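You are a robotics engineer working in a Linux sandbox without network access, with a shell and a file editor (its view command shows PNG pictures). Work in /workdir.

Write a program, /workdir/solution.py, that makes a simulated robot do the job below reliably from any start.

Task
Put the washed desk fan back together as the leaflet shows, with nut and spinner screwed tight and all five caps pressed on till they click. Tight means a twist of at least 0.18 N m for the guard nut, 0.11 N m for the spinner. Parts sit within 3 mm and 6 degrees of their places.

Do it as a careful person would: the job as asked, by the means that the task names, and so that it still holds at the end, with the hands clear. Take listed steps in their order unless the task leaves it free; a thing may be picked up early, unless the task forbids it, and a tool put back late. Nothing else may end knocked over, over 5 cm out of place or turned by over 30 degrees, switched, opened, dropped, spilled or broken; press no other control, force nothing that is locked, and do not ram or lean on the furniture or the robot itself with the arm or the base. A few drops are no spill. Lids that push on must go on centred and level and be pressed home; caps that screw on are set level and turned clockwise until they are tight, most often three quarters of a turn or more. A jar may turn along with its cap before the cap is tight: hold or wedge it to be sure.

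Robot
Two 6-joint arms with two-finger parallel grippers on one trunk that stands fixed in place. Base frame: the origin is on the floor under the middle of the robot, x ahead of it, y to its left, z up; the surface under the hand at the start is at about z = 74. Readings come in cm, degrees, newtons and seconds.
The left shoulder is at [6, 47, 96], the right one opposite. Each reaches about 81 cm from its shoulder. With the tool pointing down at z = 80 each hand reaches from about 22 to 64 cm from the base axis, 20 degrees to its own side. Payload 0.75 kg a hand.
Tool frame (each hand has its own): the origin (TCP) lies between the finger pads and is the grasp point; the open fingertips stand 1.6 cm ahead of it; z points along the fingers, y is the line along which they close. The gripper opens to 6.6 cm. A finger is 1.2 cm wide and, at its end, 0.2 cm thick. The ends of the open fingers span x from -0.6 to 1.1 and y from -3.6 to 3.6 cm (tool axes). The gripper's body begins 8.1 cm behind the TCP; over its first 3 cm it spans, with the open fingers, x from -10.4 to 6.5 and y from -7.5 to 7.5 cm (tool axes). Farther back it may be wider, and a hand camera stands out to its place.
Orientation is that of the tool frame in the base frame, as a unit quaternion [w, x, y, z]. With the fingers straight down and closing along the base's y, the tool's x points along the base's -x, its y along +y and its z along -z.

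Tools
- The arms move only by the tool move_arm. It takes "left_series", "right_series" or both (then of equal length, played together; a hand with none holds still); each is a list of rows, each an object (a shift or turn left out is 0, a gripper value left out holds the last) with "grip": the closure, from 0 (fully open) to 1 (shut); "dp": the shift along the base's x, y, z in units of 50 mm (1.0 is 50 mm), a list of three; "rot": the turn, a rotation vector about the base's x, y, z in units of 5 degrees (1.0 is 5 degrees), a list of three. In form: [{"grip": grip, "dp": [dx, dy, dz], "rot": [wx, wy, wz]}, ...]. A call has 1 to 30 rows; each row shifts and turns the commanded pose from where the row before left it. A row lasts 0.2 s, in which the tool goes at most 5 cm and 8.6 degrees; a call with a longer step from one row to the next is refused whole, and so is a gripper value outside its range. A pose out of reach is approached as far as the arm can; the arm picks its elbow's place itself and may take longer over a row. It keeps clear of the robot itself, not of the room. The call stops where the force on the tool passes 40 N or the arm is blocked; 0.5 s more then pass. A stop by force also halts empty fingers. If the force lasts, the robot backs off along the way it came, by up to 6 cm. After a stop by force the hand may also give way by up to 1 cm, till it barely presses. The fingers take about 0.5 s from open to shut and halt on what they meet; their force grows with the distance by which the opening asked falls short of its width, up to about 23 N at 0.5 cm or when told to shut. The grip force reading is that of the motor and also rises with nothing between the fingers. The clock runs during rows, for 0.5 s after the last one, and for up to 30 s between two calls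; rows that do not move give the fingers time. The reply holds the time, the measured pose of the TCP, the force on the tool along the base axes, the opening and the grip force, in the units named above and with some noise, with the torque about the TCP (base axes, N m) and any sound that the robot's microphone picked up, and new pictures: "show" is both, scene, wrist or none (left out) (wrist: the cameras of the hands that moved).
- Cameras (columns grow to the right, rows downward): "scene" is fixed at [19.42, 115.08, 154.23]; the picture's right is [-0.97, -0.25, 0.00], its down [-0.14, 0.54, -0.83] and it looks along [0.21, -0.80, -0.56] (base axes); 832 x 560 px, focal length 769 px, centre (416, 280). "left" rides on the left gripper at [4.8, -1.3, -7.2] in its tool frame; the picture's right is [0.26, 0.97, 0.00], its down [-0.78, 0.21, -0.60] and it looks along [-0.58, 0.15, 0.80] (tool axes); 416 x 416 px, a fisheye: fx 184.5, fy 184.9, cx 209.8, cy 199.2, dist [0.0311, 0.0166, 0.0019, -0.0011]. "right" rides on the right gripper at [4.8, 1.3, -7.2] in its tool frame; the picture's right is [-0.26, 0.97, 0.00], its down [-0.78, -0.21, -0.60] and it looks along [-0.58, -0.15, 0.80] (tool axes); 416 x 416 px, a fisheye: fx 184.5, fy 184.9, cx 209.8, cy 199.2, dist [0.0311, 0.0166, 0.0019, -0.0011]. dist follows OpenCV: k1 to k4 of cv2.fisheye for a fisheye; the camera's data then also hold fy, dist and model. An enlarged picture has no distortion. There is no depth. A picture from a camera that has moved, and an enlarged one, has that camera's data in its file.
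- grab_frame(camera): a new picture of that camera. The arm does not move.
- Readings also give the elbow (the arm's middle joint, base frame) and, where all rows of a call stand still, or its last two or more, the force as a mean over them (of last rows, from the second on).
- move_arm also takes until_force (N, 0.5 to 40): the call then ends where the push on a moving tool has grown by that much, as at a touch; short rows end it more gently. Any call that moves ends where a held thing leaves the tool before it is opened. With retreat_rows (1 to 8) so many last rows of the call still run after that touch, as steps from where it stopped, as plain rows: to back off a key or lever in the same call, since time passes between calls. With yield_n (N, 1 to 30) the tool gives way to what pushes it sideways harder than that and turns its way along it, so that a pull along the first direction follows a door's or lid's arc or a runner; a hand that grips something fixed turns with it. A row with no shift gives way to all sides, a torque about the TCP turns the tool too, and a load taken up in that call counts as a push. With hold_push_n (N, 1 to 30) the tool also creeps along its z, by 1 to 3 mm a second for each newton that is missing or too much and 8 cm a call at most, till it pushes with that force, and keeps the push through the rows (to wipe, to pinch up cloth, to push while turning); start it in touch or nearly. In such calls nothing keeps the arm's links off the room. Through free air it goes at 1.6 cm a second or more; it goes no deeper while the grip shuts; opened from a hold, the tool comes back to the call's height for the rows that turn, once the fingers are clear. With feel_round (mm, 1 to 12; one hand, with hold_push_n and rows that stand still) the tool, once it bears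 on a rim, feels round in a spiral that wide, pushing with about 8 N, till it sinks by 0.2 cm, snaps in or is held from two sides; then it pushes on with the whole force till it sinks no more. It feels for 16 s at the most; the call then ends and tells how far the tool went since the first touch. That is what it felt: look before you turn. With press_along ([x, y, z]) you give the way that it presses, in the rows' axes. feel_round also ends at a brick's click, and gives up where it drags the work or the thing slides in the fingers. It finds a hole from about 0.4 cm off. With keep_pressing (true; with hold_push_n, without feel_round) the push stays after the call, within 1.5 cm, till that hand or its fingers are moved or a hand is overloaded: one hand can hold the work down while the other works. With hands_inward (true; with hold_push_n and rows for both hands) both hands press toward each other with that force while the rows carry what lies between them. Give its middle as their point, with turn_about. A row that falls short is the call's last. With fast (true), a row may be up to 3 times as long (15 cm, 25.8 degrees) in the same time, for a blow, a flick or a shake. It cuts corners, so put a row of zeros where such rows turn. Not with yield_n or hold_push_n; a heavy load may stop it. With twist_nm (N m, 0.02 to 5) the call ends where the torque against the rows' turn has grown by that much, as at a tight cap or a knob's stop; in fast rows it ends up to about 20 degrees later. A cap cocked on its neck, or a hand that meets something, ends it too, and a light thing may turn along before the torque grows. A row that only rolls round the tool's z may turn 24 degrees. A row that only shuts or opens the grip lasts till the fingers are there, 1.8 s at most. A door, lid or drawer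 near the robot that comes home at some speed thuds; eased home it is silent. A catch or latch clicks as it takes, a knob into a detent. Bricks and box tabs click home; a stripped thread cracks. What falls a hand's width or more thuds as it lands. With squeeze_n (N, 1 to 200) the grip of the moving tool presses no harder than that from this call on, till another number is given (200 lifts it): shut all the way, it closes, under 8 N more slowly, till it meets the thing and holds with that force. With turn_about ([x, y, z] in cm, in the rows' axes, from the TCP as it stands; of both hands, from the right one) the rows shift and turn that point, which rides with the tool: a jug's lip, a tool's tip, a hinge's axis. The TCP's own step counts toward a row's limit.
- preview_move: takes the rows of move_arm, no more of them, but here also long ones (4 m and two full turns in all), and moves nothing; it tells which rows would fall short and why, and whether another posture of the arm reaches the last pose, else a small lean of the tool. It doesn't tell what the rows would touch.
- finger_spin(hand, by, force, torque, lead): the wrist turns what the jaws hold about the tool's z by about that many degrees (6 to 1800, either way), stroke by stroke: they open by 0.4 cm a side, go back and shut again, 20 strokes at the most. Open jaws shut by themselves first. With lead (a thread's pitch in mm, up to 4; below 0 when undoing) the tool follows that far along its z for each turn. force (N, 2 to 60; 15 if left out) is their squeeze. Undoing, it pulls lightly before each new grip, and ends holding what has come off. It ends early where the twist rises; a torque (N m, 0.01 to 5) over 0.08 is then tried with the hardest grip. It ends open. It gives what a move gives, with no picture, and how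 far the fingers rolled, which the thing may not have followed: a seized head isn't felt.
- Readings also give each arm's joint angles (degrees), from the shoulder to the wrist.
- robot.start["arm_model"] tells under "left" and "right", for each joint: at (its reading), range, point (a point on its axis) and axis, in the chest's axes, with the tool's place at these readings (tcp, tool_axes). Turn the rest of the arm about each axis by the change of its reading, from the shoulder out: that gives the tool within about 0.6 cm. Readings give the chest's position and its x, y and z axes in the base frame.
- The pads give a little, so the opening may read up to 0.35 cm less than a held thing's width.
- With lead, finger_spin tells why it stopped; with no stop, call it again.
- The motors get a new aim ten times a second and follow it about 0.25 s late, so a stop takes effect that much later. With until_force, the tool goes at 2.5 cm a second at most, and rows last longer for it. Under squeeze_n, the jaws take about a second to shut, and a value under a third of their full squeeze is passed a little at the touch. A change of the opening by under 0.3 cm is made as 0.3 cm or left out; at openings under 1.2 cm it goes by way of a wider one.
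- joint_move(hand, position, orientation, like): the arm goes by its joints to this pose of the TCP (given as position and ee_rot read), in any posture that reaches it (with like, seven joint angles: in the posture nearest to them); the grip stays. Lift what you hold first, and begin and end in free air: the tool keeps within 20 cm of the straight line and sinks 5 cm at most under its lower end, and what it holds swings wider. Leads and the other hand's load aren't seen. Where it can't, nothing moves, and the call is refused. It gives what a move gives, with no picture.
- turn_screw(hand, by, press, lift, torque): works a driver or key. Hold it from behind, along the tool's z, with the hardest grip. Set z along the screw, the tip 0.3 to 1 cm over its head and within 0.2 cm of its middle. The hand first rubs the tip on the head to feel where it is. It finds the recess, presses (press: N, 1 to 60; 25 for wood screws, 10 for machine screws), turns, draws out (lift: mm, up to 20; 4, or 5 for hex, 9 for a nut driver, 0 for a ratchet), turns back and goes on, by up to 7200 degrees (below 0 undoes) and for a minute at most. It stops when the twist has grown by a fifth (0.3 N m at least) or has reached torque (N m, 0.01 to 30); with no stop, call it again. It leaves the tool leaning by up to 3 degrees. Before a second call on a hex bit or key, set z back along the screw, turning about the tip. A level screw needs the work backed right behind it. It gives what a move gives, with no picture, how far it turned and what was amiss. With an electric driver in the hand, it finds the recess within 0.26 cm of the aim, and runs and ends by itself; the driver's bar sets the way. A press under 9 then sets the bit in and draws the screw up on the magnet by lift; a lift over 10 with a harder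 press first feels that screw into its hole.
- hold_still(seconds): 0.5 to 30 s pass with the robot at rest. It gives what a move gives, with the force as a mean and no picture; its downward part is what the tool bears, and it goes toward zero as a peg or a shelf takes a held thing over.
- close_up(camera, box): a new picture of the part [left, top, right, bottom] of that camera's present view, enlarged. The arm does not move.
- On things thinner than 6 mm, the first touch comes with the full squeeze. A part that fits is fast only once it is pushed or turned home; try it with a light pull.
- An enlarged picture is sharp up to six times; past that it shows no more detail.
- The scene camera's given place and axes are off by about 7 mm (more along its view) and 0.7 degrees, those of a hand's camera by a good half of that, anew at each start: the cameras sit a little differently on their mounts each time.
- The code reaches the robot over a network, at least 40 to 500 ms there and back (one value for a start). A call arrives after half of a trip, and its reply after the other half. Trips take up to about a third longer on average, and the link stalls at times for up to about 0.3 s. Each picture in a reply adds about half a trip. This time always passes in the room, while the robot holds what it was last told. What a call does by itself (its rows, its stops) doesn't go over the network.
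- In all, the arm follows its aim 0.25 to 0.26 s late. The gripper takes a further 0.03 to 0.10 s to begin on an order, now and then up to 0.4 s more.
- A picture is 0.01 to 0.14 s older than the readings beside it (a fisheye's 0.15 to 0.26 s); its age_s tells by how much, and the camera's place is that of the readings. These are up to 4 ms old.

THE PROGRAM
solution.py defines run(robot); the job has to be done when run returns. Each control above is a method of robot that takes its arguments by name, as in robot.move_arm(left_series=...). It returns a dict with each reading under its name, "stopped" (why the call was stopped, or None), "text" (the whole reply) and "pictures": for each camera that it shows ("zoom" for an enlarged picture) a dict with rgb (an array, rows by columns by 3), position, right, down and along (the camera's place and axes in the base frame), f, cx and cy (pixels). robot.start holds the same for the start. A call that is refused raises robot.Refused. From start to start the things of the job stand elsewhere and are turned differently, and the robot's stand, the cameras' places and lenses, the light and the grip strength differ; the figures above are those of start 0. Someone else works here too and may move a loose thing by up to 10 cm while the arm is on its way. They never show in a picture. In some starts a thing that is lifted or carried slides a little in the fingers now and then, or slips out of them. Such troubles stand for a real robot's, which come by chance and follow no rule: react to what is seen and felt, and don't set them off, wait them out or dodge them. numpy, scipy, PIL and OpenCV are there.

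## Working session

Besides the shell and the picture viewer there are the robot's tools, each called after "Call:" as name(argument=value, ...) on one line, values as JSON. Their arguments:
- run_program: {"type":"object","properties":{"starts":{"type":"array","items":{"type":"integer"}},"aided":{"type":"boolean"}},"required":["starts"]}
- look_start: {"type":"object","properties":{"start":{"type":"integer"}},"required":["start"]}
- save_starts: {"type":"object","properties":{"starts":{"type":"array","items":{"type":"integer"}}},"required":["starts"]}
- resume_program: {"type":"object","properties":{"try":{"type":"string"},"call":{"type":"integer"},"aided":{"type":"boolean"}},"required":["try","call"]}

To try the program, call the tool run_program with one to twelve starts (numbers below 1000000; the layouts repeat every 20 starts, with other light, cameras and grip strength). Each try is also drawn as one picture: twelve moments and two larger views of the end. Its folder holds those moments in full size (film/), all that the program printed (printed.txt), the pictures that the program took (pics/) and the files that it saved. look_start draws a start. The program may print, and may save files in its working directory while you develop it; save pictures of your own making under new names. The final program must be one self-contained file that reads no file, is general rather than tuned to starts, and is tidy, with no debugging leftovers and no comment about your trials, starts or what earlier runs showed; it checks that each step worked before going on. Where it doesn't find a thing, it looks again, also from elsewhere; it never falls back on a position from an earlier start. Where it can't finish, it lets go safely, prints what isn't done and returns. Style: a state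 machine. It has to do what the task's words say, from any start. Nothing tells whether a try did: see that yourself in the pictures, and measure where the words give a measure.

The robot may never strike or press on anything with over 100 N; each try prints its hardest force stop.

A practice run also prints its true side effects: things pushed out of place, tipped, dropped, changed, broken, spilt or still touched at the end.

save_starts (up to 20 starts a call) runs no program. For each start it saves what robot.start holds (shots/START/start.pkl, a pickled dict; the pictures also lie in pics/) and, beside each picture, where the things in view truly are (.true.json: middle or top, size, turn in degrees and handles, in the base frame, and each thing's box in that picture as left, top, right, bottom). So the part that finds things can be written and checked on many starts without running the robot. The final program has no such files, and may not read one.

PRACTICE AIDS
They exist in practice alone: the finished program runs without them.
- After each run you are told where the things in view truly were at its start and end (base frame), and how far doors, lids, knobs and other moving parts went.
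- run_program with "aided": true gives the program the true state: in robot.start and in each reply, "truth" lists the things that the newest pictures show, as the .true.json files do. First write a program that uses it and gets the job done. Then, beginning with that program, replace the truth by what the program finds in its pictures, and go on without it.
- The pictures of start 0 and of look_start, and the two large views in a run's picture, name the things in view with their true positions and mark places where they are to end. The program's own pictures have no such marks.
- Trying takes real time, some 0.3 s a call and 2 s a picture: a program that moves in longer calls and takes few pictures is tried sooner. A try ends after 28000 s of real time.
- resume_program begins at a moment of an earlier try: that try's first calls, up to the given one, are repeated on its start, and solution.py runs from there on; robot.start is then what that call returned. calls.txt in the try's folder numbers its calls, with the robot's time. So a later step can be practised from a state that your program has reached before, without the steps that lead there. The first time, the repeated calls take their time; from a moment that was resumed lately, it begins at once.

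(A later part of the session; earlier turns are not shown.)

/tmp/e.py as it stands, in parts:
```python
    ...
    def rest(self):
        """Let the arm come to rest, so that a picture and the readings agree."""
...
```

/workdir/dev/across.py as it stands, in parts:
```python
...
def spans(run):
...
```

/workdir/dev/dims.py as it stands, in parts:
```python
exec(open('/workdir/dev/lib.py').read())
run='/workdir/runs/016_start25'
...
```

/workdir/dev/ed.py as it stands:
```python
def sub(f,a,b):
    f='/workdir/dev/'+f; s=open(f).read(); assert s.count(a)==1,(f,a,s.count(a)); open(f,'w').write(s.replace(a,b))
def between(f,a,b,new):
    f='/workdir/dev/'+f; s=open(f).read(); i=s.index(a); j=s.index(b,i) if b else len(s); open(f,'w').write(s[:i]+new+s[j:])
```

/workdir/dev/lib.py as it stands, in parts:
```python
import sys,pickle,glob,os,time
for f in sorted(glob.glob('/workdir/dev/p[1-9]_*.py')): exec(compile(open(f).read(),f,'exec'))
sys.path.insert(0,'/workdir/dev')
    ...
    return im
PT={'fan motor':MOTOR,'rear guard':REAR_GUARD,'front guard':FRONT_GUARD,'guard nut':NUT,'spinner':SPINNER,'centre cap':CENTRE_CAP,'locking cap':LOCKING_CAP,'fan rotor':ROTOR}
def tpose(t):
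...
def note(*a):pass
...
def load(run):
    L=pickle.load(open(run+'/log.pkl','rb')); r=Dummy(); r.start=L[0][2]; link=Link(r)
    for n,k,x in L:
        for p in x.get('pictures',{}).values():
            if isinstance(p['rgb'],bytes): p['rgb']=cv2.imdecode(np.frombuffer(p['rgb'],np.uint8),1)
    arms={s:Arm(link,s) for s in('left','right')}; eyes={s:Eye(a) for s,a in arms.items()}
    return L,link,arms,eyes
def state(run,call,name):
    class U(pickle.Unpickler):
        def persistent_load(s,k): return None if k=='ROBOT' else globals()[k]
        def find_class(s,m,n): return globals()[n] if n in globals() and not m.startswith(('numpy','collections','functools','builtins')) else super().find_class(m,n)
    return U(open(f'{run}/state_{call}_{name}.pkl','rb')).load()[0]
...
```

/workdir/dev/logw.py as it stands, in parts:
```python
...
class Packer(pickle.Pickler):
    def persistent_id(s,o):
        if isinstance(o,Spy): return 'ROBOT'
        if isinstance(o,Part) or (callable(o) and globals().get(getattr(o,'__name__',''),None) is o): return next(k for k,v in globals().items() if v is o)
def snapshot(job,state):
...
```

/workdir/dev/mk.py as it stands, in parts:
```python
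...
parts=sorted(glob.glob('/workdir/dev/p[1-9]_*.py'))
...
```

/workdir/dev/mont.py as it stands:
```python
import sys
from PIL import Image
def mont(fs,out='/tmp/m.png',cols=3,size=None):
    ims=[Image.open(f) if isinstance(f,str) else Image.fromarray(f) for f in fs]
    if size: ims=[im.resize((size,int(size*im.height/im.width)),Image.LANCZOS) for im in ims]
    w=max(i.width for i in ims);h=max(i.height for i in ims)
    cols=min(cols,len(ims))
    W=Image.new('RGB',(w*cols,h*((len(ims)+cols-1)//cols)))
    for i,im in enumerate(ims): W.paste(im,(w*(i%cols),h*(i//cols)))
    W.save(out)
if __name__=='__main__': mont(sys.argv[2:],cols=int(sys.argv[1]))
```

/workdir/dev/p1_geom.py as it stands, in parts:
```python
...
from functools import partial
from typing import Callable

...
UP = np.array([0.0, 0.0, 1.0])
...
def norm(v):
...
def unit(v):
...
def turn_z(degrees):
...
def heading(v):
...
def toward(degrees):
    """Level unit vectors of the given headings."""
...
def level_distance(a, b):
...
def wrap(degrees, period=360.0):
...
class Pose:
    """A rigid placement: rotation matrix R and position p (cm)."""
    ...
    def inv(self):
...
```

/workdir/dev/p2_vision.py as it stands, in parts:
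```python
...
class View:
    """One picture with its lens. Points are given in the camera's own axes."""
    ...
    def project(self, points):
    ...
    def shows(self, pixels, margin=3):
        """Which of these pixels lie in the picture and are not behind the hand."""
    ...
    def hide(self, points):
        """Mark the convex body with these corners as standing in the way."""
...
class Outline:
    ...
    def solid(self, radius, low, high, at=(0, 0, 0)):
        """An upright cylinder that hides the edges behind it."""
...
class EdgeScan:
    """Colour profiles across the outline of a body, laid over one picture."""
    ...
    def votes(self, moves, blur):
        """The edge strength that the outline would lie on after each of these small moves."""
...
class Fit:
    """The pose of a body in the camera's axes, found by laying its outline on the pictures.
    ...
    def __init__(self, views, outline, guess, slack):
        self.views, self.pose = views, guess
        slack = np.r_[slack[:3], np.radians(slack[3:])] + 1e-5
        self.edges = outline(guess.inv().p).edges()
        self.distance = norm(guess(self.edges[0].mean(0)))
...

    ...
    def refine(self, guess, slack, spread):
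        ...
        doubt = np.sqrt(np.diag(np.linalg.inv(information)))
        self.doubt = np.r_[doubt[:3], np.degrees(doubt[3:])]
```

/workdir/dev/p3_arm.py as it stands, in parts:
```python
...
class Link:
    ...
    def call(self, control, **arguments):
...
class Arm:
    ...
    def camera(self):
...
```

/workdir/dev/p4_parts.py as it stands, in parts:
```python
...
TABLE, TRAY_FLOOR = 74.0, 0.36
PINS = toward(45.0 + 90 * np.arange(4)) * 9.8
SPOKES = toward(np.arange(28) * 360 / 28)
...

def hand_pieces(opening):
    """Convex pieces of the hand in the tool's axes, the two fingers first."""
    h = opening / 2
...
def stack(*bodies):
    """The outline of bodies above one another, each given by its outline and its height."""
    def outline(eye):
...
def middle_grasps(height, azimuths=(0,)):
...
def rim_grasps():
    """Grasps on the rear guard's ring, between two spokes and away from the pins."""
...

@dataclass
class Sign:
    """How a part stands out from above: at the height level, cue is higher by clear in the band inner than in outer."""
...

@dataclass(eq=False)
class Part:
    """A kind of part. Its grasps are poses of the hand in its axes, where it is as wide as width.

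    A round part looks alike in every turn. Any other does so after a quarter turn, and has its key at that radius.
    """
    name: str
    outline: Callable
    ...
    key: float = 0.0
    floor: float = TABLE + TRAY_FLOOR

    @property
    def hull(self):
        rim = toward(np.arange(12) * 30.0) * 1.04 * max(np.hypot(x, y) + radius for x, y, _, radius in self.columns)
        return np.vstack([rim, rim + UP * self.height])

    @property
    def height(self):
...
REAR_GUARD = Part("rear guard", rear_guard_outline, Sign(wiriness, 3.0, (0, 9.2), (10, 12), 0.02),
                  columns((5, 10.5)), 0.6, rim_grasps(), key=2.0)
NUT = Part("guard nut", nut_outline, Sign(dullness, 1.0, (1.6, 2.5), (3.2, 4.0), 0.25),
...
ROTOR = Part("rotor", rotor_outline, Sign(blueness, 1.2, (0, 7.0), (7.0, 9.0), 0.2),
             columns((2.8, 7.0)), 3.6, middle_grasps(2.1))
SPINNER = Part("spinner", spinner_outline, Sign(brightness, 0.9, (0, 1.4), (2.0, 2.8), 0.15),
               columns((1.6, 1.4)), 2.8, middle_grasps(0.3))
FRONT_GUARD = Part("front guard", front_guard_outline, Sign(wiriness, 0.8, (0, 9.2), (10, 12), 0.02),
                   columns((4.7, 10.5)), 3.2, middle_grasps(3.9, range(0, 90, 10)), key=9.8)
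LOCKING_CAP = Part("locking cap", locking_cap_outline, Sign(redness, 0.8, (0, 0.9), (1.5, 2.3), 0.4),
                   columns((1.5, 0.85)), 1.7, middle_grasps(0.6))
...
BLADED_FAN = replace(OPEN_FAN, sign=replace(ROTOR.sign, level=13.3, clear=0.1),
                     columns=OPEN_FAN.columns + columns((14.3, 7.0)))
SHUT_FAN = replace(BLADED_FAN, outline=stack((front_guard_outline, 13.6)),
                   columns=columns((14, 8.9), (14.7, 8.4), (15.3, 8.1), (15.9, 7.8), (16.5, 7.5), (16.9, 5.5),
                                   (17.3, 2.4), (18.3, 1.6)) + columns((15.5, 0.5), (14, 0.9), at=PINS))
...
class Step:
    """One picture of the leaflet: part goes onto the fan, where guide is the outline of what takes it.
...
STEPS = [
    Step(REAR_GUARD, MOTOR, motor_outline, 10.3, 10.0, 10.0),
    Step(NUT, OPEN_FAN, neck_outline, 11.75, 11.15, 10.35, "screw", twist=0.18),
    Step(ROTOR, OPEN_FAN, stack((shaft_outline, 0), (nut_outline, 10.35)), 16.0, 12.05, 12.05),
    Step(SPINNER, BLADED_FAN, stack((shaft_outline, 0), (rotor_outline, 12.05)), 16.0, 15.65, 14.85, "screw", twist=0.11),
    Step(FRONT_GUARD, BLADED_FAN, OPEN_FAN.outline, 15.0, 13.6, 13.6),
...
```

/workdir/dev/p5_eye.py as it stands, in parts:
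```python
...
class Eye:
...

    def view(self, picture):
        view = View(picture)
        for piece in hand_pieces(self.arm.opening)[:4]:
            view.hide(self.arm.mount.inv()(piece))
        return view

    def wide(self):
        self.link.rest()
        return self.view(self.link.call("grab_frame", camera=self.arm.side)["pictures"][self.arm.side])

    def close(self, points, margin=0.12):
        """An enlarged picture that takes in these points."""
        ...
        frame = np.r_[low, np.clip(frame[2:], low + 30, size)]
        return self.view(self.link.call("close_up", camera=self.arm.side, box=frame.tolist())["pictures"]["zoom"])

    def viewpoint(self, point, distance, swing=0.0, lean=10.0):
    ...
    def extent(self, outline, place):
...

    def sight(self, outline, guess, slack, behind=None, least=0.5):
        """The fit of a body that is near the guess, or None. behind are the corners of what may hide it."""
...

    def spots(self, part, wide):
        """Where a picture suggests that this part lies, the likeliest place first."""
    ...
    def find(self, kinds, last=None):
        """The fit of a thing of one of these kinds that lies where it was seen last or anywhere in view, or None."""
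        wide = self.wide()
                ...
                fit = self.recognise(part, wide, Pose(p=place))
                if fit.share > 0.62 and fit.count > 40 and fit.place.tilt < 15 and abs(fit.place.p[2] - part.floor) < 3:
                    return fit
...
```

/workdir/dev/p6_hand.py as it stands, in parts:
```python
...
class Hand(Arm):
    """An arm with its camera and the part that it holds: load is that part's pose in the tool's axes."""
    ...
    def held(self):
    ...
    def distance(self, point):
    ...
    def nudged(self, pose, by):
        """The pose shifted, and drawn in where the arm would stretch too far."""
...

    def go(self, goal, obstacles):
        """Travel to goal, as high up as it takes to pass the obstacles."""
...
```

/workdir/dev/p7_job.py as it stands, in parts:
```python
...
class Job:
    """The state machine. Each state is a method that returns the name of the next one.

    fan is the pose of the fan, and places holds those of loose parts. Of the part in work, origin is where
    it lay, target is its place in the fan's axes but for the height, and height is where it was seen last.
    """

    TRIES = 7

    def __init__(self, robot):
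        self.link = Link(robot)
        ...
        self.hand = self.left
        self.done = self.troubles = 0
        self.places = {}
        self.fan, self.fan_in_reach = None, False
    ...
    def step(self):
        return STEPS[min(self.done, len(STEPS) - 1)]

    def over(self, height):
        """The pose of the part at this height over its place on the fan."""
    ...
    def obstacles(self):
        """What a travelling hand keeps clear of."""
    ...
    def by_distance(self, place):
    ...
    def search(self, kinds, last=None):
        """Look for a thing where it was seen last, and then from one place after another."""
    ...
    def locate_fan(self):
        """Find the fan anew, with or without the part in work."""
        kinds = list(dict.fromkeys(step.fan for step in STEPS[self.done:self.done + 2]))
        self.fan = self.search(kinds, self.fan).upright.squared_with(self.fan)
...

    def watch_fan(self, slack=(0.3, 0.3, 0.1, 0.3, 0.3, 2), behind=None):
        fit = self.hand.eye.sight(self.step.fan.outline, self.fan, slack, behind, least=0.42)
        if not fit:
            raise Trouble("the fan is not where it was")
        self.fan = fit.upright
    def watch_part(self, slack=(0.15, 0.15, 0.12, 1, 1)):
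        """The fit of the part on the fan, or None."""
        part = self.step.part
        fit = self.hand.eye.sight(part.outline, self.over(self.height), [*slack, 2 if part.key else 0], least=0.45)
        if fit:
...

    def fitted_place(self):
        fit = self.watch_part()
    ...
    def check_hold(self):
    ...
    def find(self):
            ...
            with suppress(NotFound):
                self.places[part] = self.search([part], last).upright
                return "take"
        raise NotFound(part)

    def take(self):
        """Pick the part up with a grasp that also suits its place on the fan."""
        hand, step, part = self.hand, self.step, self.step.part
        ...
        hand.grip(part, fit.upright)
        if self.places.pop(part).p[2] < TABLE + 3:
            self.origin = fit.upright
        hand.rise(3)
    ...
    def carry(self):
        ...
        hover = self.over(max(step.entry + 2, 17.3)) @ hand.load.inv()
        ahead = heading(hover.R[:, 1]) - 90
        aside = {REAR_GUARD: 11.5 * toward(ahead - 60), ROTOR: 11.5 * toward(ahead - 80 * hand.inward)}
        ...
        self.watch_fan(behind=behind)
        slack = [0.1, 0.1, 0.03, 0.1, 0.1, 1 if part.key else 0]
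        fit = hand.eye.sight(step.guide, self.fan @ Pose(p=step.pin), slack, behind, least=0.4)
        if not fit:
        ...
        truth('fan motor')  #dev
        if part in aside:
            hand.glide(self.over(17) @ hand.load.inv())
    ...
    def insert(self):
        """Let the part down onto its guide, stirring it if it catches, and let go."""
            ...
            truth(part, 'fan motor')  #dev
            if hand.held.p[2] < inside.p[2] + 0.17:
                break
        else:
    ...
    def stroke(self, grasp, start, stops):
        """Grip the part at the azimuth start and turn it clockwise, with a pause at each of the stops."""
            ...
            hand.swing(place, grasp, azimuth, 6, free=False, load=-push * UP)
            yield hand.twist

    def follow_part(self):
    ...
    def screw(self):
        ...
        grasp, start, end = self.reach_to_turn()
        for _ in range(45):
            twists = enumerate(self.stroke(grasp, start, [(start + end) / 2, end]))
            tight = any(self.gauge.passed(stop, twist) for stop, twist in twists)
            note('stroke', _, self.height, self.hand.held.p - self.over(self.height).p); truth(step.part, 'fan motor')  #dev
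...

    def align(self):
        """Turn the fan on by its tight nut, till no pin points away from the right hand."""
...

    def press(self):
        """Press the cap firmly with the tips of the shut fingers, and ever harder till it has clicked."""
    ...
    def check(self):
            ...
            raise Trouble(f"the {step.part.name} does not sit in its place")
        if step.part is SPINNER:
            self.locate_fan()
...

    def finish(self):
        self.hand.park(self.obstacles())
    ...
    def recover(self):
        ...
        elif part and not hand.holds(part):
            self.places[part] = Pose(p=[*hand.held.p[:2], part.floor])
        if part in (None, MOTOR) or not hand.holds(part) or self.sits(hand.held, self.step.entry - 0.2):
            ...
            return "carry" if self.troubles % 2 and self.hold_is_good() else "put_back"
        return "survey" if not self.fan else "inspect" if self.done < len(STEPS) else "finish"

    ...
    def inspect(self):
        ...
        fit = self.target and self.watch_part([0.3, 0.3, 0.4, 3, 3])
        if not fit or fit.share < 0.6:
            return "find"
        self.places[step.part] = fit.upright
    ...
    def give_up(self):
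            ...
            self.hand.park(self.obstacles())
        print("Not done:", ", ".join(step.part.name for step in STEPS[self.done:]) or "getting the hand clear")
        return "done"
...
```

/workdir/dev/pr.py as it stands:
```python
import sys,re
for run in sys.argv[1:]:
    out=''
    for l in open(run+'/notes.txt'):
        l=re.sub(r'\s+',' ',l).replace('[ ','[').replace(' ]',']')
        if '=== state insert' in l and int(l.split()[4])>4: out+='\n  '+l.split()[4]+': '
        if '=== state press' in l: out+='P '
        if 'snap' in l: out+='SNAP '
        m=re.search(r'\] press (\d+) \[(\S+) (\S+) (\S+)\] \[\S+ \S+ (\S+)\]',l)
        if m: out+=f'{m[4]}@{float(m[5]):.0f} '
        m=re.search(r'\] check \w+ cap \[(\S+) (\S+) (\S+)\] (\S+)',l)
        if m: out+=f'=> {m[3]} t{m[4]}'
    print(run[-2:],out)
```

```bash
cd /workdir/dev && mkdir -p old3 && cp p*.py old3/ && cat > /tmp/e1.py <<'E'
import sys; sys.path.insert(0,'/workdir/dev')
from ed import *
# --- vision
sub('p2_vision.py','''        self.views, self.pose = views, guess
''','''        self.views, self.outline, self.pose = views, outline, guess
''')
sub('p2_vision.py','''        self.doubt = np.r_[doubt[:3], np.degrees(doubt[3:])]
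''','''        self.doubt = np.r_[doubt[:3], np.degrees(doubt[3:])]

    def best_turn(self):
        """The turn about the body's own axis, within a quarter, after which it suits the pictures best."""
        def support(angle):
            pose = self.pose @ Pose(turn_z(angle))
            edges = self.outline(pose.inv().p).edges()
            scans = [EdgeScan(view, edges, pose, 3) for view in self.views]
            return sum(scan.votes(np.zeros((1, 6)), 1.5)[0] for scan in scans) / (sum(len(scan.look) for scan in scans) + 1)

        return max(range(-45, 45), key=support)
''')
# --- parts
sub('p4_parts.py','''def hand_pieces(opening):''','''def disc(radius, low, high, at=(0, 0, 0)):
    rim = toward(np.arange(12) * 30.0) * 1.04 * radius + at
    return np.vstack([rim + UP * low, rim + UP * high])


def ring_pieces(level):
    """Convex pieces of a guard's ring with its four ears."""
    arcs = [np.vstack([ends * radius + UP * z for radius in (8.25, 9.0) for z in (level, level + 0.4)])
            for ends in np.stack([SPOKES, np.roll(SPOKES, 1, 0)], 1)]
    return arcs + [disc(1.1, level, level + 0.6, pin) for pin in PINS]


def hand_pieces(opening):''')
sub('p4_parts.py','''and has its key at that radius.
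    """''','''and has its key at that radius.
    Of a part that one can see through, frame holds the convex pieces that are solid.
    """''')
between('p4_parts.py','''    floor: float = TABLE + TRAY_FLOOR
''','''    @property
    def height''','''    floor: float = TABLE + TRAY_FLOOR
    frame: tuple = ()

    @property
    def hull(self):
        return disc(max(np.hypot(x, y) + radius for x, y, _, radius in self.columns), 0, self.height)

''')
sub('p4_parts.py','''0.6, rim_grasps(), key=2.0)''','''0.6, rim_grasps(), key=2.0, frame=(disc(3.6, 0, 0.35), *ring_pieces(3.2)))''')
sub('p4_parts.py','''range(0, 90, 10)), key=9.8)''','''range(0, 90, 10)), key=9.8,
                   frame=(disc(2.4, 3.4, 4.7), *ring_pieces(0)))''')
open('/workdir/dev/p4_parts.py','a').write('''
# A cap whose pin is too far for the hand that fetches it is set on the hub, for the other hand to take.
HAND_OVER = Step(LOCKING_CAP, SHUT_FAN, STEPS[-1].guide, 18.3, 18.3, 18.3)
''')
# --- eye
between('p5_eye.py','    def sight(self','    def spots(self','''    def sight(self, outline, guess, slack, behind=(), least=0.5):
        """The fit of a body that is near the guess, or None. behind are convex pieces that may hide it."""
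        points = self.extent(outline, guess)
        views = [self.wide()] if np.ptp(points[:, 0]) > 10 else []
        views.append(self.close(points))
        for view, piece in product(views, behind):
            view.hide(self.arm.camera.inv()(piece))
        fit = self.fit(views, outline, guess, slack)
        if fit.share < 0.7:
            rough = self.fit(views, outline, guess, np.multiply(slack, 3))
            fit = max(fit, self.fit(views, outline, rough.place, slack), key=lambda one: one.share + 0.05 * (one is fit))
        return fit if fit.share > least and fit.count > 25 else None

    def turned_right(self, fit):
        """The fit, made anew in the best of all its turns."""
        return self.fit(fit.views, fit.outline, fit.place, [0.1, 0.1, 0.05, 0.3, 0.3, 1], (0, fit.best_turn()))

    def recognise(self, part, wide, guess):
        """Fit a part whose place is known roughly, and whose turn not at all."""
        views = [wide, self.close(self.extent(part.outline, guess), 0.12 if part.key else 0.3)]
        if not part.key:
            fit = self.fit(views, part.outline, guess, [0.4, 0.4, 0.05, 0.3, 0.3, 0])
            return self.fit(views[1:], part.outline, fit.place, [0.1, 0.1, 0.1, 0.3, 0.3, 0])
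        fit = self.fit(views[:1], part.outline, guess, [1.2, 1.2, 1.5, 4, 4, 12], (0, 30, 60))
        fit = self.fit(views, part.outline, fit.place, [0.5, 0.5, 0.8, 3, 3, 5], np.arange(7) * 90 / 7)
        return self.fit(views, part.outline, self.turned_right(fit).place, [0.2, 0.2, 0.4, 2, 2, 2])

''')
sub('p5_eye.py','abs(fit.place.p[2] - part.floor) < 3','abs(fit.place.p[2] - place[2]) < 3')
sub('p1_geom.py','from typing import Callable','from itertools import product\nfrom typing import Callable')
E
python3 /tmp/e1.py; cat > /tmp/t2.py <<'E'
exec(open('/workdir/dev/lib.py').read())
for run in sorted(glob.glob('/workdir/runs/023_*')):
    L=load(run)[0]; out=[]
    for a,b,s,d in spans(run):
        if (s,d) in (('proceed',3),('insert',4),('insert',0),('take',0),('take',4),('proceed',4),('recover',0)):
            job=state(run,a,s); h=job.hand
            j=max(i for i in range(a+1) if L[i][0]=='close_up')
            i=max(i for i in range(j+1) if L[i][0]=='grab_frame')
            if h.side not in L[i][2]['pictures'] or j-i>1: continue
            job.link.readings.update(L[j][2])
            vs=[h.eye.view(L[i][2]['pictures'][h.side]),h.eye.view(L[j][2]['pictures']['zoom'])]
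            if h.part:
                for v in vs:
                    for p in h.part.frame: v.hide(h.camera.inv()(h.held(p)))
            o,g,name={('proceed',3):(BLADED_FAN.outline,job.fan,'rear guard'),('insert',4):(BLADED_FAN.outline,job.fan,'rear guard'),('insert',0):(motor_outline,job.fan,'fan motor'),('recover',0):(motor_outline,job.fan,'fan motor'),
              ('take',0):(rear_guard_outline,job.places.get(REAR_GUARD),'rear guard'),('take',4):(front_guard_outline,job.places.get(FRONT_GUARD),'front guard'),('proceed',4):(SHUT_FAN.outline,job.fan,'front guard')}[s,d]
            if s=='recover' and (run[-2:]!='20' or len(out)>2): continue
            ty=[t['yaw'] for t in L[i][2]['truth'] if t['name']==name][0]
            f=h.eye.fit(vs,o,g,[0.2, 0.2, 0.1, .3,.3, 2])
            f.pose=f.pose@Pose(turn_z(7.4)); f.place=f.place@Pose(turn_z(7.4))
            t0=time.process_time(); r=h.eye.turned_right(f)
            out.append(f'{s}{d} {f.share:.2f} {wrap(f.place.yaw-7.4-ty,90):.1f}>{wrap(r.place.yaw-ty,90):.1f} {r.share:.2f}')
    print(run[-2:],' | '.join(out),round(time.process_time()-t0,1))
E
python3 /tmp/t2.py 2>&1 | tail -20
```

```text
20 take0 0.92 0.2>0.2 0.92 | recover0 0.79 -0.1>0.4 0.79 | recover0 0.77 0.7>0.9 0.77 | take0 0.92 0.1>0.1 0.92 | take0 0.92 -0.2>-0.2 0.92 | take0 0.92 0.3>0.3 0.92 2.8
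21 take0 0.94 1.1>1.1 0.94 | insert0 0.28 1.3>8.9 0.30 | insert0 0.30 0.1>-0.8 0.33 | proceed3 0.89 1.0>1.0 0.89 | take4 0.86 -0.3>-0.3 0.86 | insert4 0.70 0.5>0.5 0.69 | proceed4 0.72 0.4>0.4 0.72 1.8
23 take0 0.93 -0.5>-0.5 0.93 | take0 0.93 -0.2>-0.2 0.93 | insert0 0.23 -1.4>40.3 0.25 | proceed3 0.87 0.2>0.2 0.86 | take4 0.88 -0.2>-0.2 0.88 | insert4 0.69 -0.3>-0.3 0.70 | proceed4 0.72 -1.1>-1.1 0.73 2.7
26 take0 0.94 -0.5>-0.5 0.94 | insert0 0.27 -0.5>17.8 0.28 | proceed3 0.85 -0.6>-0.6 0.85 | take4 0.84 -0.6>-0.6 0.85 | insert4 0.63 -0.6>8.1 0.61 | proceed4 0.70 0.2>0.2 0.70 2.6
27 take0 0.93 -0.7>-0.7 0.93 | insert0 0.24 -0.8>-36.5 0.28 | proceed3 0.86 -0.9>-0.9 0.86 | take4 0.87 -0.4>-0.4 0.87 | take4 0.86 -0.7>-0.7 0.87 | insert4 0.64 -1.1>-1.2 0.64 | proceed4 0.69 -0.8>-0.8 0.69 2.2
33 take0 0.90 0.0>0.0 0.91 | insert0 0.29 -1.3>-1.8 0.29 | proceed3 0.84 -0.5>-0.5 0.84 | take4 0.84 0.4>0.4 0.84 | insert4 0.60 -0.4>-0.4 0.60 | proceed4 0.68 -0.4>-0.4 0.68 2.5
34 take0 0.90 -0.3>-0.3 0.90 | insert0 0.23 1.9>12.1 0.31 | proceed3 0.67 3.8>0.3 0.81 | take4 0.86 -0.5>-0.5 0.86 | insert4 0.54 8.4>0.5 0.66 | proceed4 0.67 -0.4>-0.4 0.66 2.8
39 take0 0.92 0.1>0.1 0.92 | insert0 0.25 -1.1>-4.8 0.23 | proceed3 0.67 7.0>0.3 0.86 | take4 0.86 -0.2>-0.2 0.86 | insert4 0.56 7.3>0.1 0.60 | proceed4 0.68 -0.5>-0.5 0.68 2.6
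42 take0 0.85 0.4>0.4 0.85 | insert0 0.23 0.2>-36.8 0.25 | proceed3 0.87 0.1>0.1 0.87 | take4 0.89 0.7>0.7 0.89 | insert4 0.74 0.1>0.1 0.73 | proceed4 0.74 -0.0>-0.0 0.74 3.2
51 take0 0.88 0.7>0.7 0.88 | insert0 0.28 0.8>0.9 0.29 | proceed3 0.86 0.2>0.2 0.86 | take4 0.87 -0.2>-0.2 0.87 | take4 0.87 -0.3>-0.3 0.87 | insert4 0.75 0.1>0.1 0.75 | proceed4 0.71 -0.2>-0.2 0.72 2.6
56 take0 0.91 -0.0>-0.0 0.91 | insert0 0.25 -0.2>7.2 0.23 | proceed3 0.65 6.2>-0.4 0.85 | take4 0.83 0.6>0.6 0.83 | take4 0.84 -0.0>-0.0 0.84 | insert4 0.64 -0.1>-0.1 0.64 | proceed4 0.69 0.6>0.6 0.69 2.5
57 take0 0.92 0.4>0.4 0.92 | insert0 0.32 0.3>7.6 0.33 | proceed3 0.65 -8.1>-1.0 0.86 | take4 0.86 -0.4>-0.4 0.86 | insert4 0.64 -8.9>-1.1 0.70 | proceed4 0.75 -0.2>-0.2 0.75 2.5
```

```bash
cd /workdir/dev && cat > /tmp/e2.py <<'E'
import sys; sys.path.insert(0,'/workdir/dev')
from ed import *
between('p5_eye.py','    def turned_right','    def recognise','')
sub('p5_eye.py','''        return self.fit(views, part.outline, self.turned_right(fit).place, [0.2, 0.2, 0.4, 2, 2, 2])
''','''        fit = self.fit(views, part.outline, fit.place, [0.1, 0.1, 0.05, 0.3, 0.3, 1], (0, fit.best_turn()))
        return self.fit(views, part.outline, fit.place, [0.2, 0.2, 0.4, 2, 2, 2])
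''')
sub('p5_eye.py','''    def view(self, picture):
        view = View(picture)
        for piece in hand_pieces(self.arm.opening)[:4]:
            view.hide(self.arm.mount.inv()(piece))
        return view

    def wide(self):
        self.link.rest()
        return self.view(self.link.call("grab_frame", camera=self.arm.side)["pictures"][self.arm.side])

    def close(self, points, margin=0.12):''','''    def view(self, picture, behind=()):
        """The picture without what lies behind the fingers and these other convex pieces in the tool's axes."""
        view = View(picture)
        for piece in [*hand_pieces(self.arm.opening)[:4], *behind]:
            view.hide(self.arm.mount.inv()(piece))
        return view

    def wide(self, behind=()):
        self.link.rest()
        return self.view(self.link.call("grab_frame", camera=self.arm.side)["pictures"][self.arm.side], behind)

    def close(self, points, margin=0.12, behind=()):''')
sub('p5_eye.py','''        return self.view(self.link.call("close_up", camera=self.arm.side, box=frame.tolist())["pictures"]["zoom"])
''','''        reply = self.link.call("close_up", camera=self.arm.side, box=frame.tolist())
        return self.view(reply["pictures"]["zoom"], behind)
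''')
sub('p5_eye.py','''or None. behind are convex pieces that may hide it."""''','''or None."""''')
sub('p5_eye.py','''        views = [self.wide()] if np.ptp(points[:, 0]) > 10 else []
        views.append(self.close(points))
        for view, piece in product(views, behind):
            view.hide(self.arm.camera.inv()(piece))
''','''        views = [self.wide(behind)] if np.ptp(points[:, 0]) > 10 else []
        views.append(self.close(points, behind=behind))
''')
# --- hand
sub('p6_hand.py','''    @property
    def azimuth(self):''','''    @property
    def in_the_way(self):
        """Convex pieces of the held part, in the tool's axes."""
        return [self.load(piece) for piece in self.part.frame or [self.part.hull]] if self.part else []

    @property
    def azimuth(self):''')
sub('p6_hand.py','''    def go(self, goal, obstacles):''','''    def aside(self, pose, points):
        """A pose beside this one from which the camera sees these points past the fingers and the load."""
        view = self.eye.wide(self.in_the_way)

        def worth(option):
            rays = unit((option @ self.mount).inv()(points))
            seen = view.shows(view.project(rays)) & (abs(rays[:, :2]).max(1) < 1.2 * rays[:, 2])
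            return seen.mean() - 0.015 * norm(option.p - pose.p) - 0.005 * option.p[0]

        shifts = (reach * way for reach in range(0, 15, 2) for way in toward(np.arange(24) * 15.0))
        best = max((self.nudged(pose, shift) for shift in shifts), key=worth); note('aside', best.p - pose.p, worth(best) + 0.015 * norm(best.p - pose.p) + 0.005 * best.p[0]); return best  #dev
        return max((self.nudged(pose, shift) for shift in shifts), key=worth)

    def go(self, goal, obstacles):''')
# --- job
J='p7_job.py'
sub(J,'''    fan is the pose of the fan, and places holds those of loose parts. Of the part in work, origin is where
    it lay, target is its place in the fan's axes but for the height, and height is where it was seen last.
''','''    steps are those that are left. fan is the pose of the fan, and places holds those of loose parts.
    Of the part in work, origin is where it lay, target is its place in the fan's axes but for the height,
    and height is where it was seen last.
''')
sub(J,'''        self.done = self.troubles = 0
''','''        self.steps, self.troubles = list(STEPS), 0
''')
sub(J,'''        return STEPS[min(self.done, len(STEPS) - 1)]
''','''        return self.steps[0] if self.steps else STEPS[-1]
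    done = property(lambda self: len(STEPS) - sum(step is not HAND_OVER for step in self.steps))  #dev
''')
sub(J,'STEPS[self.done:self.done + 2]','self.steps[:2]')
sub(J,'''    def watch_fan(self, slack=(0.3, 0.3, 0.1, 0.3, 0.3, 2), behind=None):
        fit = self.hand.eye.sight(self.step.fan.outline, self.fan, slack, behind, least=0.42)''','''    def watch_fan(self, slack=(0.3, 0.3, 0.1, 0.3, 0.3, 2)):
        fit = self.hand.eye.sight(self.step.fan.outline, self.fan, slack, self.hand.in_the_way, least=0.42)''')
between(J,'        part = self.step.part\n        fit = self.hand.eye.sight(part.outline, self.over','    def fitted_place','''        part, guess = self.step.part, self.over(self.height)
        fit = self.hand.eye.sight(part.outline, guess, [*slack, 2 if part.key else 0], least=0.58 if part.key else 0.48)
        if not fit or level_distance(fit.place.p, guess.p) > 0.9 + part.key:
            return None
        self.height = fit.upright.p[2] - self.fan.p[2]
        return fit

''')
sub(J,'''                self.places[part] = self.search([part], last).upright
                return "take"
''','''                self.places[part] = self.search([part], last).upright
                far = any(self.step.pin) and hand.distance(self.fan(self.step.pin)) > self.FARTHEST_PIN
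                if far and hand is not self.by_distance(self.fan)[0]:
                    self.steps.insert(0, HAND_OVER)
                return "take"
''')
sub(J,'''    TRIES = 7
''','''    TRIES = 7
    FARTHEST_PIN = 65.0
''')
sub(J,'''        if self.places.pop(part).p[2] < TABLE + 3:
''','''        if level_distance(self.places.pop(part).p, seat.p) > 5:
''')
between(J,'        ahead = heading(hover','        slack = [0.1, 0.1, 0.03','''        bulky = part in (REAR_GUARD, ROTOR)
        if bulky:
            hover = hand.aside(hover, hand.eye.extent(step.guide, self.fan))
        hand.go(hover, self.obstacles())
        self.check_hold()
        self.watch_fan()
''')
sub(J,'slack, behind, least=0.4)','slack, hand.in_the_way, least=0.4)')
sub(J,'if part in aside:','if bulky:')
sub(J,'''            if hand.held.p[2] < inside.p[2] + 0.17:
''','''            lifted_by_tilt = 0.06 * hand.held.tilt if part is REAR_GUARD else 0
            if hand.held.p[2] - lifted_by_tilt < inside.p[2] + 0.17:
''')
sub(J,'''            yield hand.twist
''','''            self.fan = Pose(self.fan.R, [*hand.held.p[:2], self.fan.p[2]])
            yield hand.twist
''')
sub(J,'''        for _ in range(45):
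            twists = enumerate(self.stroke(grasp, start, [(start + end) / 2, end]))
''','''        stops = np.linspace(start, end, round((start - end) / 45) + 1)[1:]
        for _ in range(45):
            twists = enumerate(self.stroke(grasp, start, stops))
''')
between(J,'    def align(self)','    def press(self)','')
between(J,'        if step.part is SPINNER:','    def finish','''        if step is HAND_OVER:
            self.places[step.part] = fit.upright
        if step.fastening == "screw":
            self.locate_fan()
        return "proceed"

    def proceed(self):
        self.steps, self.troubles, self.target = self.steps[1:], 0, None
        return "find" if self.steps else "finish"

''')
sub(J,'''[*hand.held.p[:2], part.floor]''','''[*hand.held.p[:2], self.origin.p[2]]''')
sub(J,'''"inspect" if self.done < len(STEPS) else "finish"''','''"inspect" if self.steps else "finish"''')
sub(J,'''        if not fit or fit.share < 0.6:
''','''        if not fit:
''')
sub(J,'''", ".join(step.part.name for step in STEPS[self.done:]) or "getting the hand clear")''','''", ".join(left) or "getting the hand clear")''')
sub(J,'''        print("Not done:"''','''        left = [step.part.name for step in self.steps if step is not HAND_OVER]
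        print("Not done:"''')
sub('p4_parts.py','''@dataclass
class Step:''','''@dataclass(eq=False)
class Step:''')
sub('logw.py','''        if isinstance(o,Part) or''','''        if isinstance(o,Step): return 'HAND_OVER' if o is HAND_OVER else f'STEPS[{STEPS.index(o)}]'
        if isinstance(o,Part) or''')
sub('logw.py',"else globals()[k]\n    job","else eval(k)\n    job")
sub('lib.py',"None if k=='ROBOT' else globals()[k]","None if k=='ROBOT' else eval(k)")
E
python3 /tmp/e2.py && ./mk.py; cd ..; python3 dev/pr.py runs/023_start{42,51,33,26,21,23} | cut -c1-220 | head -40;  python3 dev/st.py take 5,6,7,8 'plan' runs/023_start{42,51,33,26,21,23,27,56} | cut -c1-90
```

```text
built 83584
42 
  5: P 0.01@3 SNAP -0.1@8 -0.11@14 -0.12@14 => 0.02 t0.36
  6: P -0.03@5 SNAP -0.15@7 -0.16@11 -0.17@11 => -0.02 t0.14
  7: P 0.01@-0 -0.01@6 SNAP -0.12@7 -0.13@15 => -0.01 t0.29
  8: P 0.09@3 -0.08@6 -0.1@11 -0.12@14 SNAP -0.16@20 => 0.02 t0.23
  9: P SNAP -0.06@-2 -0.09@9 -0.1@14 -0.1@18 => 0.13 t0.21
51 
  5: P 0.01@3 -0.09@5 SNAP -0.15@12 -0.16@14 => 0.05 t0.11
  6: P -0.02@1 -0.04@6 SNAP -0.16@8 -0.17@16 => 0.1 t0.23
  7: P -0.03@3 -0.07@5 SNAP -0.17@7 -0.18@13 => -0.03 t0.12
  8: P 0.@3 -0.11@6 SNAP -0.16@12 -0.17@16 => -0.01 t0.38
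  9: P -0.07@-0 -0.1@10 SNAP -0.17@10 -0.17@15 => -0.01 t0.07
33 
  5: P 0.07@5 -0.04@4 -0.05@12 -0.07@16 SNAP -0.12@21 => 0.01 t0.08
  6: P 0.01@-0 -0.06@6 SNAP -0.12@10 -0.12@16 => 0.03 t0.13
  7: P 0.02@-1 -0.03@6 SNAP -0.15@13 -0.15@13 => -0.04 t0.11
  8: P 0.01@6 -0.01@4 -0.05@11 -0.06@15 -0.06@15 SNAP -0.11@26 => 0.08 t0.29
  9: P -0.02@0 -0.04@4 SNAP -0.11@7 -0.14@13 => 0.03 t0.08
26 
  5: P 0.06@1 SNAP 0.04@2 0.03@11 0.02@11 => 0.05 t1.29
  6: P 0.11@-1 -0.@6 SNAP -0.08@14 -0.09@18 => -0.05 t0.32
  7: P 0.03@4 SNAP -0.07@6 -0.1@12 -0.11@17 => 0.04 t0.21
  8: P 0.05@7 0.04@6 SNAP -0.05@6 -0.06@11 => 0.07 t0.4
  9: P -0.01@3 -0.02@3 -0.04@10 SNAP -0.11@13 => -0.01 t0.2
21 
  5: P 0.02@3 -0.@8 SNAP -0.09@6 -0.09@18 => 0.05 t0.12
  6: P 0.04@4 -0.@4 SNAP -0.12@7 -0.12@15 => 0.03 t0.17
  7: P 0.06@5 SNAP -0.04@5 -0.06@10 -0.06@14 => 0.03 t0.31
  8: P 0.08@0 SNAP -0.09@7 -0.1@14 -0.11@17 => 0.05 t0.05
  9: P -0.04@3 -0.06@7 SNAP -0.14@10 -0.18@18 => -0.02 t0.04
23 
  5: P -0.02@6 -0.07@6 -0.11@12 SNAP -0.16@13 => 0.01 t0.23
  6: P 0.06@3 SNAP -0.08@5 -0.11@13 -0.12@15 => -0.01 t0.09
  7: P 0.07@5 SNAP -0.07@4 -0.09@13 -0.1@17 => 0.03 t0.08
  8: P -0.01@3 -0.03@8 SNAP -0.13@10 -0.14@18 => 0.02 t0.17
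  9: P -0.01@5 -0.04@8 SNAP -0.15@13 -0.16@19 => 0.03 t0.03
42 @754 | plan locking cap lean 30.0 strain [4.69 3.] stretch [45.98 52.94] [array([-35. 5
42 @815 | plan locking cap lean 6.0 strain [0.02 0.25] stretch [41.58 48.28] [array([0. 38
42 @868 | plan locking cap lean 6.0 strain [0.02 0.08] stretch [37.24 47.01] [array([0. 32
42 @920 | plan locking cap lean 30.0 strain [5.33 2.47] stretch [38.94 52.03] [array([-38.
51 @822 | plan locking cap lean 34.0 strain [5.05 2.93] stretch [48.07 52.33] [array([-37.
51 @874 | plan locking cap lean 14.0 strain [0.12 0.6] stretch [39.33 48.4] [array([0. 26.
51 @924 | plan locking cap lean 6.0 strain [0.02 0.02] stretch [36.71 44.35] [array([0. 31
51 @978 | plan locking cap lean 18.0 strain [1.94 3.79] stretch [36.25 52.76] [array([-27.
33 @759 | plan locking cap lean 34.0 strain [4.93 6.82] stretch [49.36 54.44] [array([-37.
33 @814 | plan locking cap lean 18.0 strain [0.85 0.88] stretch [39.61 50.63] [array([-13.
33 @869 | plan locking cap lean 6.0 strain [0.02 0.02] stretch [38.1 45.22] [array([-0. 33
33 @920 | plan locking cap lean 14.0 strain [0.16 3.69] stretch [37.98 53.11] [array([-0. 
26 @615 | plan locking cap lean 6.0 strain [0.02 0.02] stretch [32.56 42.21] [array([0. 27
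26 @672 | plan locking cap lean 14.0 strain [2.99 2.29] stretch [27.39 52.08] [array([-33.
26 @726 | plan locking cap lean 30.0 strain [5.92 0.91] stretch [33.33 51.14] [array([-40.
26 @781 | plan locking cap lean 6.0 strain [1.92 0.52] stretch [25.81 49.08] [array([-14. 
21 @762 | plan locking cap lean 14.0 strain [0.12 0.54] stretch [40.98 51.09] [array([0. 2
21 @813 | plan locking cap lean 10.0 strain [0.06 0.13] stretch [38.98 49.86] [array([0. 3
21 @863 | plan locking cap lean 38.0 strain [6.43 8.08] stretch [39.54 53.71] [array([-43.
21 @922 | plan locking cap lean 38.0 strain [6.08 10.87] stretch [43.18 55.28] [array([42.
23 @733 | plan locking cap lean 14.0 strain [0.12 0.26] stretch [39.43 50.28] [array([-0. 
23 @787 | plan locking cap lean 38.0 strain [6.11 9.1] stretch [42.86 54.56] [array([-42. 
23 @840 | plan locking cap lean 38.0 strain [6.59 6.72] stretch [38.09 52.99] [array([-44.
23 @894 | plan locking cap lean 6.0 strain [0.02 0.14] stretch [37.6 50.52] [array([-0. 32
27 @592 | plan locking cap lean 18.0 strain [1.37 2.18] stretch [37.58 52.8] [array([-25. 
27 @613 | plan locking cap lean 22.0 strain [1.81 0.77] stretch [40.4 51.36] [array([-30. 
27 @664 | plan locking cap lean 46.0 strain [7.59 25.96] stretch [39.21 56.85] [array([-48
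27 @720 | plan locking cap lean 6.0 strain [0.02 inf] stretch [36.41 73.11] [array([-0. 31
27 @734 | plan locking cap lean 6.0 strain [0.02 inf] stretch [36.29 73.08] [array([-0. 31
27 @748 | plan locking cap lean 6.0 strain [0.02 inf] stretch [36.28 73.1] [array([-0. 31.
27 @762 | plan locking cap lean 6.0 strain [0.02 inf] stretch [36.31 73.07] [array([-0. 31
27 @776 | plan locking cap lean 6.0 strain [0.02 inf] stretch [36.33 73.06] [array([-0. 31
27 @790 | plan locking cap lean 6.0 strain [0.02 inf] stretch [36.3 73.08] [array([-0. 31.
27 @804 | plan locking cap lean 6.0 strain [0.02 inf] stretch [36.32 73.06] [array([-0. 31
56 @631 | plan locking cap lean 18.0 strain [0.55 1.69] stretch [40.48 52.44] [array([-13.
56 @683 | plan locking cap lean 46.0 strain [6.95 10.12] stretch [48.19 54.39] [array([-54
56 @741 | plan locking cap lean 6.0 strain [0.02 inf] stretch [39.34 77.71] [array([0. 35.
56 @755 | plan locking cap lean 6.0 strain [0.02 inf] stretch [39.31 77.67] [array([0. 35.
56 @769 | plan locking cap lean 6.0 strain [0.02 inf] stretch [39.33 77.66] [array([0. 35.
56 @783 | plan locking cap lean 6.0 strain [0.02 inf] stretch [39.32 77.64] [array([0. 35.
56 @797 | plan locking cap lean 6.0 strain [0.02 inf] stretch [39.28 77.66] [array([0. 35.
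56 @811 | plan locking cap lean 6.0 strain [0.02 inf] stretch [39.34 77.64] [array([0. 35.
56 @825 | plan locking cap lean 6.0 strain [0.02 inf] stretch [39.34 77.66] [array([0. 35.
```

```bash
cd /workdir/dev
python3 - <<'E'
exec(open('/workdir/dev/lib.py').read())
# offline check of aside()
for run in sorted(glob.glob('/workdir/runs/023_*')):
    L=load(run)[0]; out=[]
    def note(*a): out.append(f'{a[1][:2]} {a[2]:.2f}')
    for d in (0,2):
        sp=[s for s in spans(run) if s[2:]==('carry',d)]
        if not sp: continue
        job=state(run,sp[0][0],'carry'); job.steps=STEPS[d:]; h=job.hand
        h.eye.wide=lambda b: h.eye.view(L[0][2]['pictures'][h.side],b)
        hover=job.over(max(job.step.entry + 2, 17.3)) @ h.load.inv()
        t=time.process_time(); h.aside(hover,h.eye.extent(job.step.guide,job.fan))
    print(run[-2:],out,round(time.process_time()-t,1))
E
```

```text
20 ['[ 2.   -3.46] 0.92'] 0.1
21 ['[-3.25 -4.05] 0.92', '[9.9 9.9] 0.62'] 0.1
23 ['[-3.89 -4.3 ] 0.92', '[10.33  8.59] 0.70'] 0.1
26 ['[3.37 1.56] 0.90', '[11.31  7.88] 0.49'] 0.1
27 ['[-1.04 -3.86] 0.93', '[9.9 9.9] 0.71'] 0.1
33 ['[2.99 3.34] 0.82', '[9.9 9.9] 0.45'] 0.1
34 ['[-2.   -3.46] 0.94', '[9.9 9.9] 0.62'] 0.1
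39 ['[-4.46 -2.58] 0.88', '[11.53  7.68] 0.73'] 0.1
42 ['[3.12 3.46] 0.80', '[9.9 9.9] 0.37'] 0.1
51 ['[3.25 3.57] 0.82', '[9.96 7.27] 0.31'] 0.1
56 ['[-2.63 -3.54] 0.94', '[9.9 9.9] 0.59'] 0.1
57 ['[3.31 2.01] 0.88', '[10.43  5.19] 0.23'] 0.1
```

```bash
cd /workdir && python3 dev/across.py carry 2 outline -1 runs/023_start{21,23,26,33,42,57}; python3 dev/st.py insert,check 2 'lower|check|Trouble' runs/023_start* | sed -E 's/\] \[[^]]*\]/]/g' | cut -c1-260
```

```text
21 @460 | lower 0.0 [-0.07 0.09 -0.22 -0.1] | lower 0.0 [0.03 0.06 0.02 -0.04] | check rotor [0.01 0.06 0.] 0.22
23 @446 | lower 0.0 [-0.05 0.12 -0.22 -0.12] | lower 0.0 [-0.01 0.03 0.02 0.08] | check rotor [0.02 -0.01 0.] 0.2
26 @351 | lower 0.0 [-0.13 0.04 -0.35 -0.01] | lower 0.0 [-0.09 -0.04 0.06 -0.12] | check rotor [0.02 -0.09 0.04] 0.07
27 @332 | lower 0.0 [-0.02 0. -0.43 0.15] | lower 0.0 [0.03 -0. 0.03 -0.2] | check rotor [0.03 -0.04 0.02] 0.1
33 @445 | lower 0.0 [-0.1 0.12 -0.26 -0.42] | lower 0.0 [0.06 -0.08 0.11 0.08] | check rotor [0. -0. 0.11] 0.09
34 @349 | lower 0.0 [-0.04 0.08 -0.15 -0.11] | lower 0.0 [-0.04 0.06 0.02 0.06] | check rotor [-0.02 0.07 0.02] 0.07
39 @350 | lower 0.0 [-0.03 -0.01 -0.15 -0.06] | lower 0.0 [-0.04 -0.02 0.08 -0.07] | check rotor [-0.04 -0.06 0.05] 0.21
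42 @443 | lower 0.0 [-0.04 0.15 -0.13 -0.09] | lower 0.0 [-0.09 0.11 0.06 0.21] | check rotor [-0.08 0.08 0.01] 0.24
51 @523 | lower 0.0 [-0.09 0.1 -0.49 0.21] | lower 0.0 [-0.02 0.08 0.01 0.28] | check rotor [-0. 0.06 0.] 0.2
56 @333 | lower 0.0 [-0.03 0.07 -0.1 0.15] | lower 0.0 [-0.02 -0.05 0.04 -0.12] | check rotor [-0. -0.05 0.03] 0.19
57 @342 | lower 0.0 [-0.02 0.02 -0.34 0.08] | lower 0.0 [0.06 0.03 -0.01 0.11] | check rotor [0.03 0.04 -0.06] 0.25
```

View /tmp/m.png

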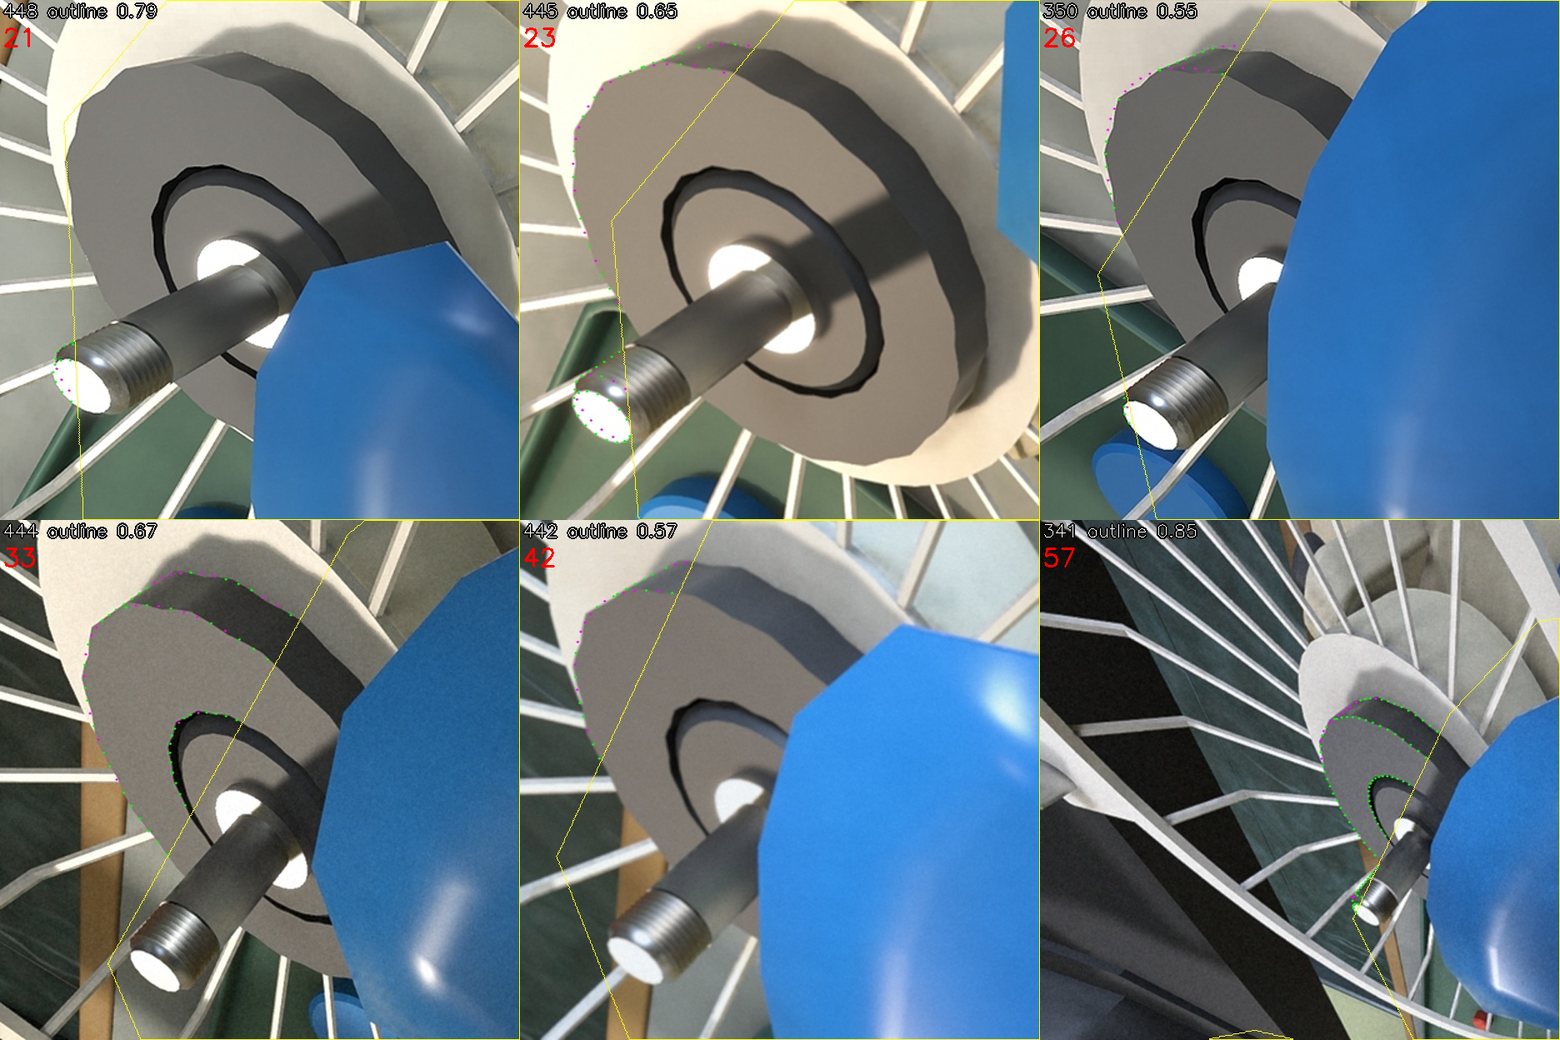

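```bash
cd /workdir/dev && python3 - <<'E'
from ed import *
sub('p4_parts.py','3.6, middle_grasps(2.1))','3.6, middle_grasps(2.1), frame=(disc(6.6, 0.6, 1.6),))')
sub('p4_parts.py','Of a part that one can see through, frame holds the convex pieces that are solid.','Of a part that hides less than its hull, frame holds the convex pieces that do.')
sub('p6_hand.py','< 1.2 * rays','< 1.5 * rays')
E
python3 - <<'E'
exec(open('/workdir/dev/lib.py').read())
for run in sorted(glob.glob('/workdir/runs/023_*')):
    L=load(run)[0]; out=[]
    def note(*a): out.append(f'{a[1][:2]} {a[2]:.2f}')
    for d in (0,2):
        sp=[s for s in spans(run) if s[2:]==('carry',d)]
        if not sp: continue
        job=state(run,sp[0][0],'carry'); job.steps=STEPS[d:]; h=job.hand
        h.eye.wide=lambda b: h.eye.view(L[0][2]['pictures'][h.side],b)
        hover=job.over(max(job.step.entry + 2, 17.3)) @ h.load.inv()
        t=time.process_time(); h.aside(hover,h.eye.extent(job.step.guide,job.fan))
    print(run[-2:],out[1:],end=' ')
E
./mk.py
```

```text
20 [] 21 ['[9.9 9.9] 0.87'] 23 ['[10.33  8.59] 0.91'] 26 ['[11.31  7.88] 0.89'] 27 ['[11.39  7.53] 1.00'] 33 ['[9.9 9.9] 0.82'] 34 ['[11.65  7.37] 0.97'] 39 ['[11.53  7.68] 0.94'] 42 ['[10.61  8.45] 0.83'] 51 ['[9.9 9.9] 0.80'] 56 ['[9.9 9.9] 0.95'] 57 ['[-12.65  -4.35] 0.57'] built 83612
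```

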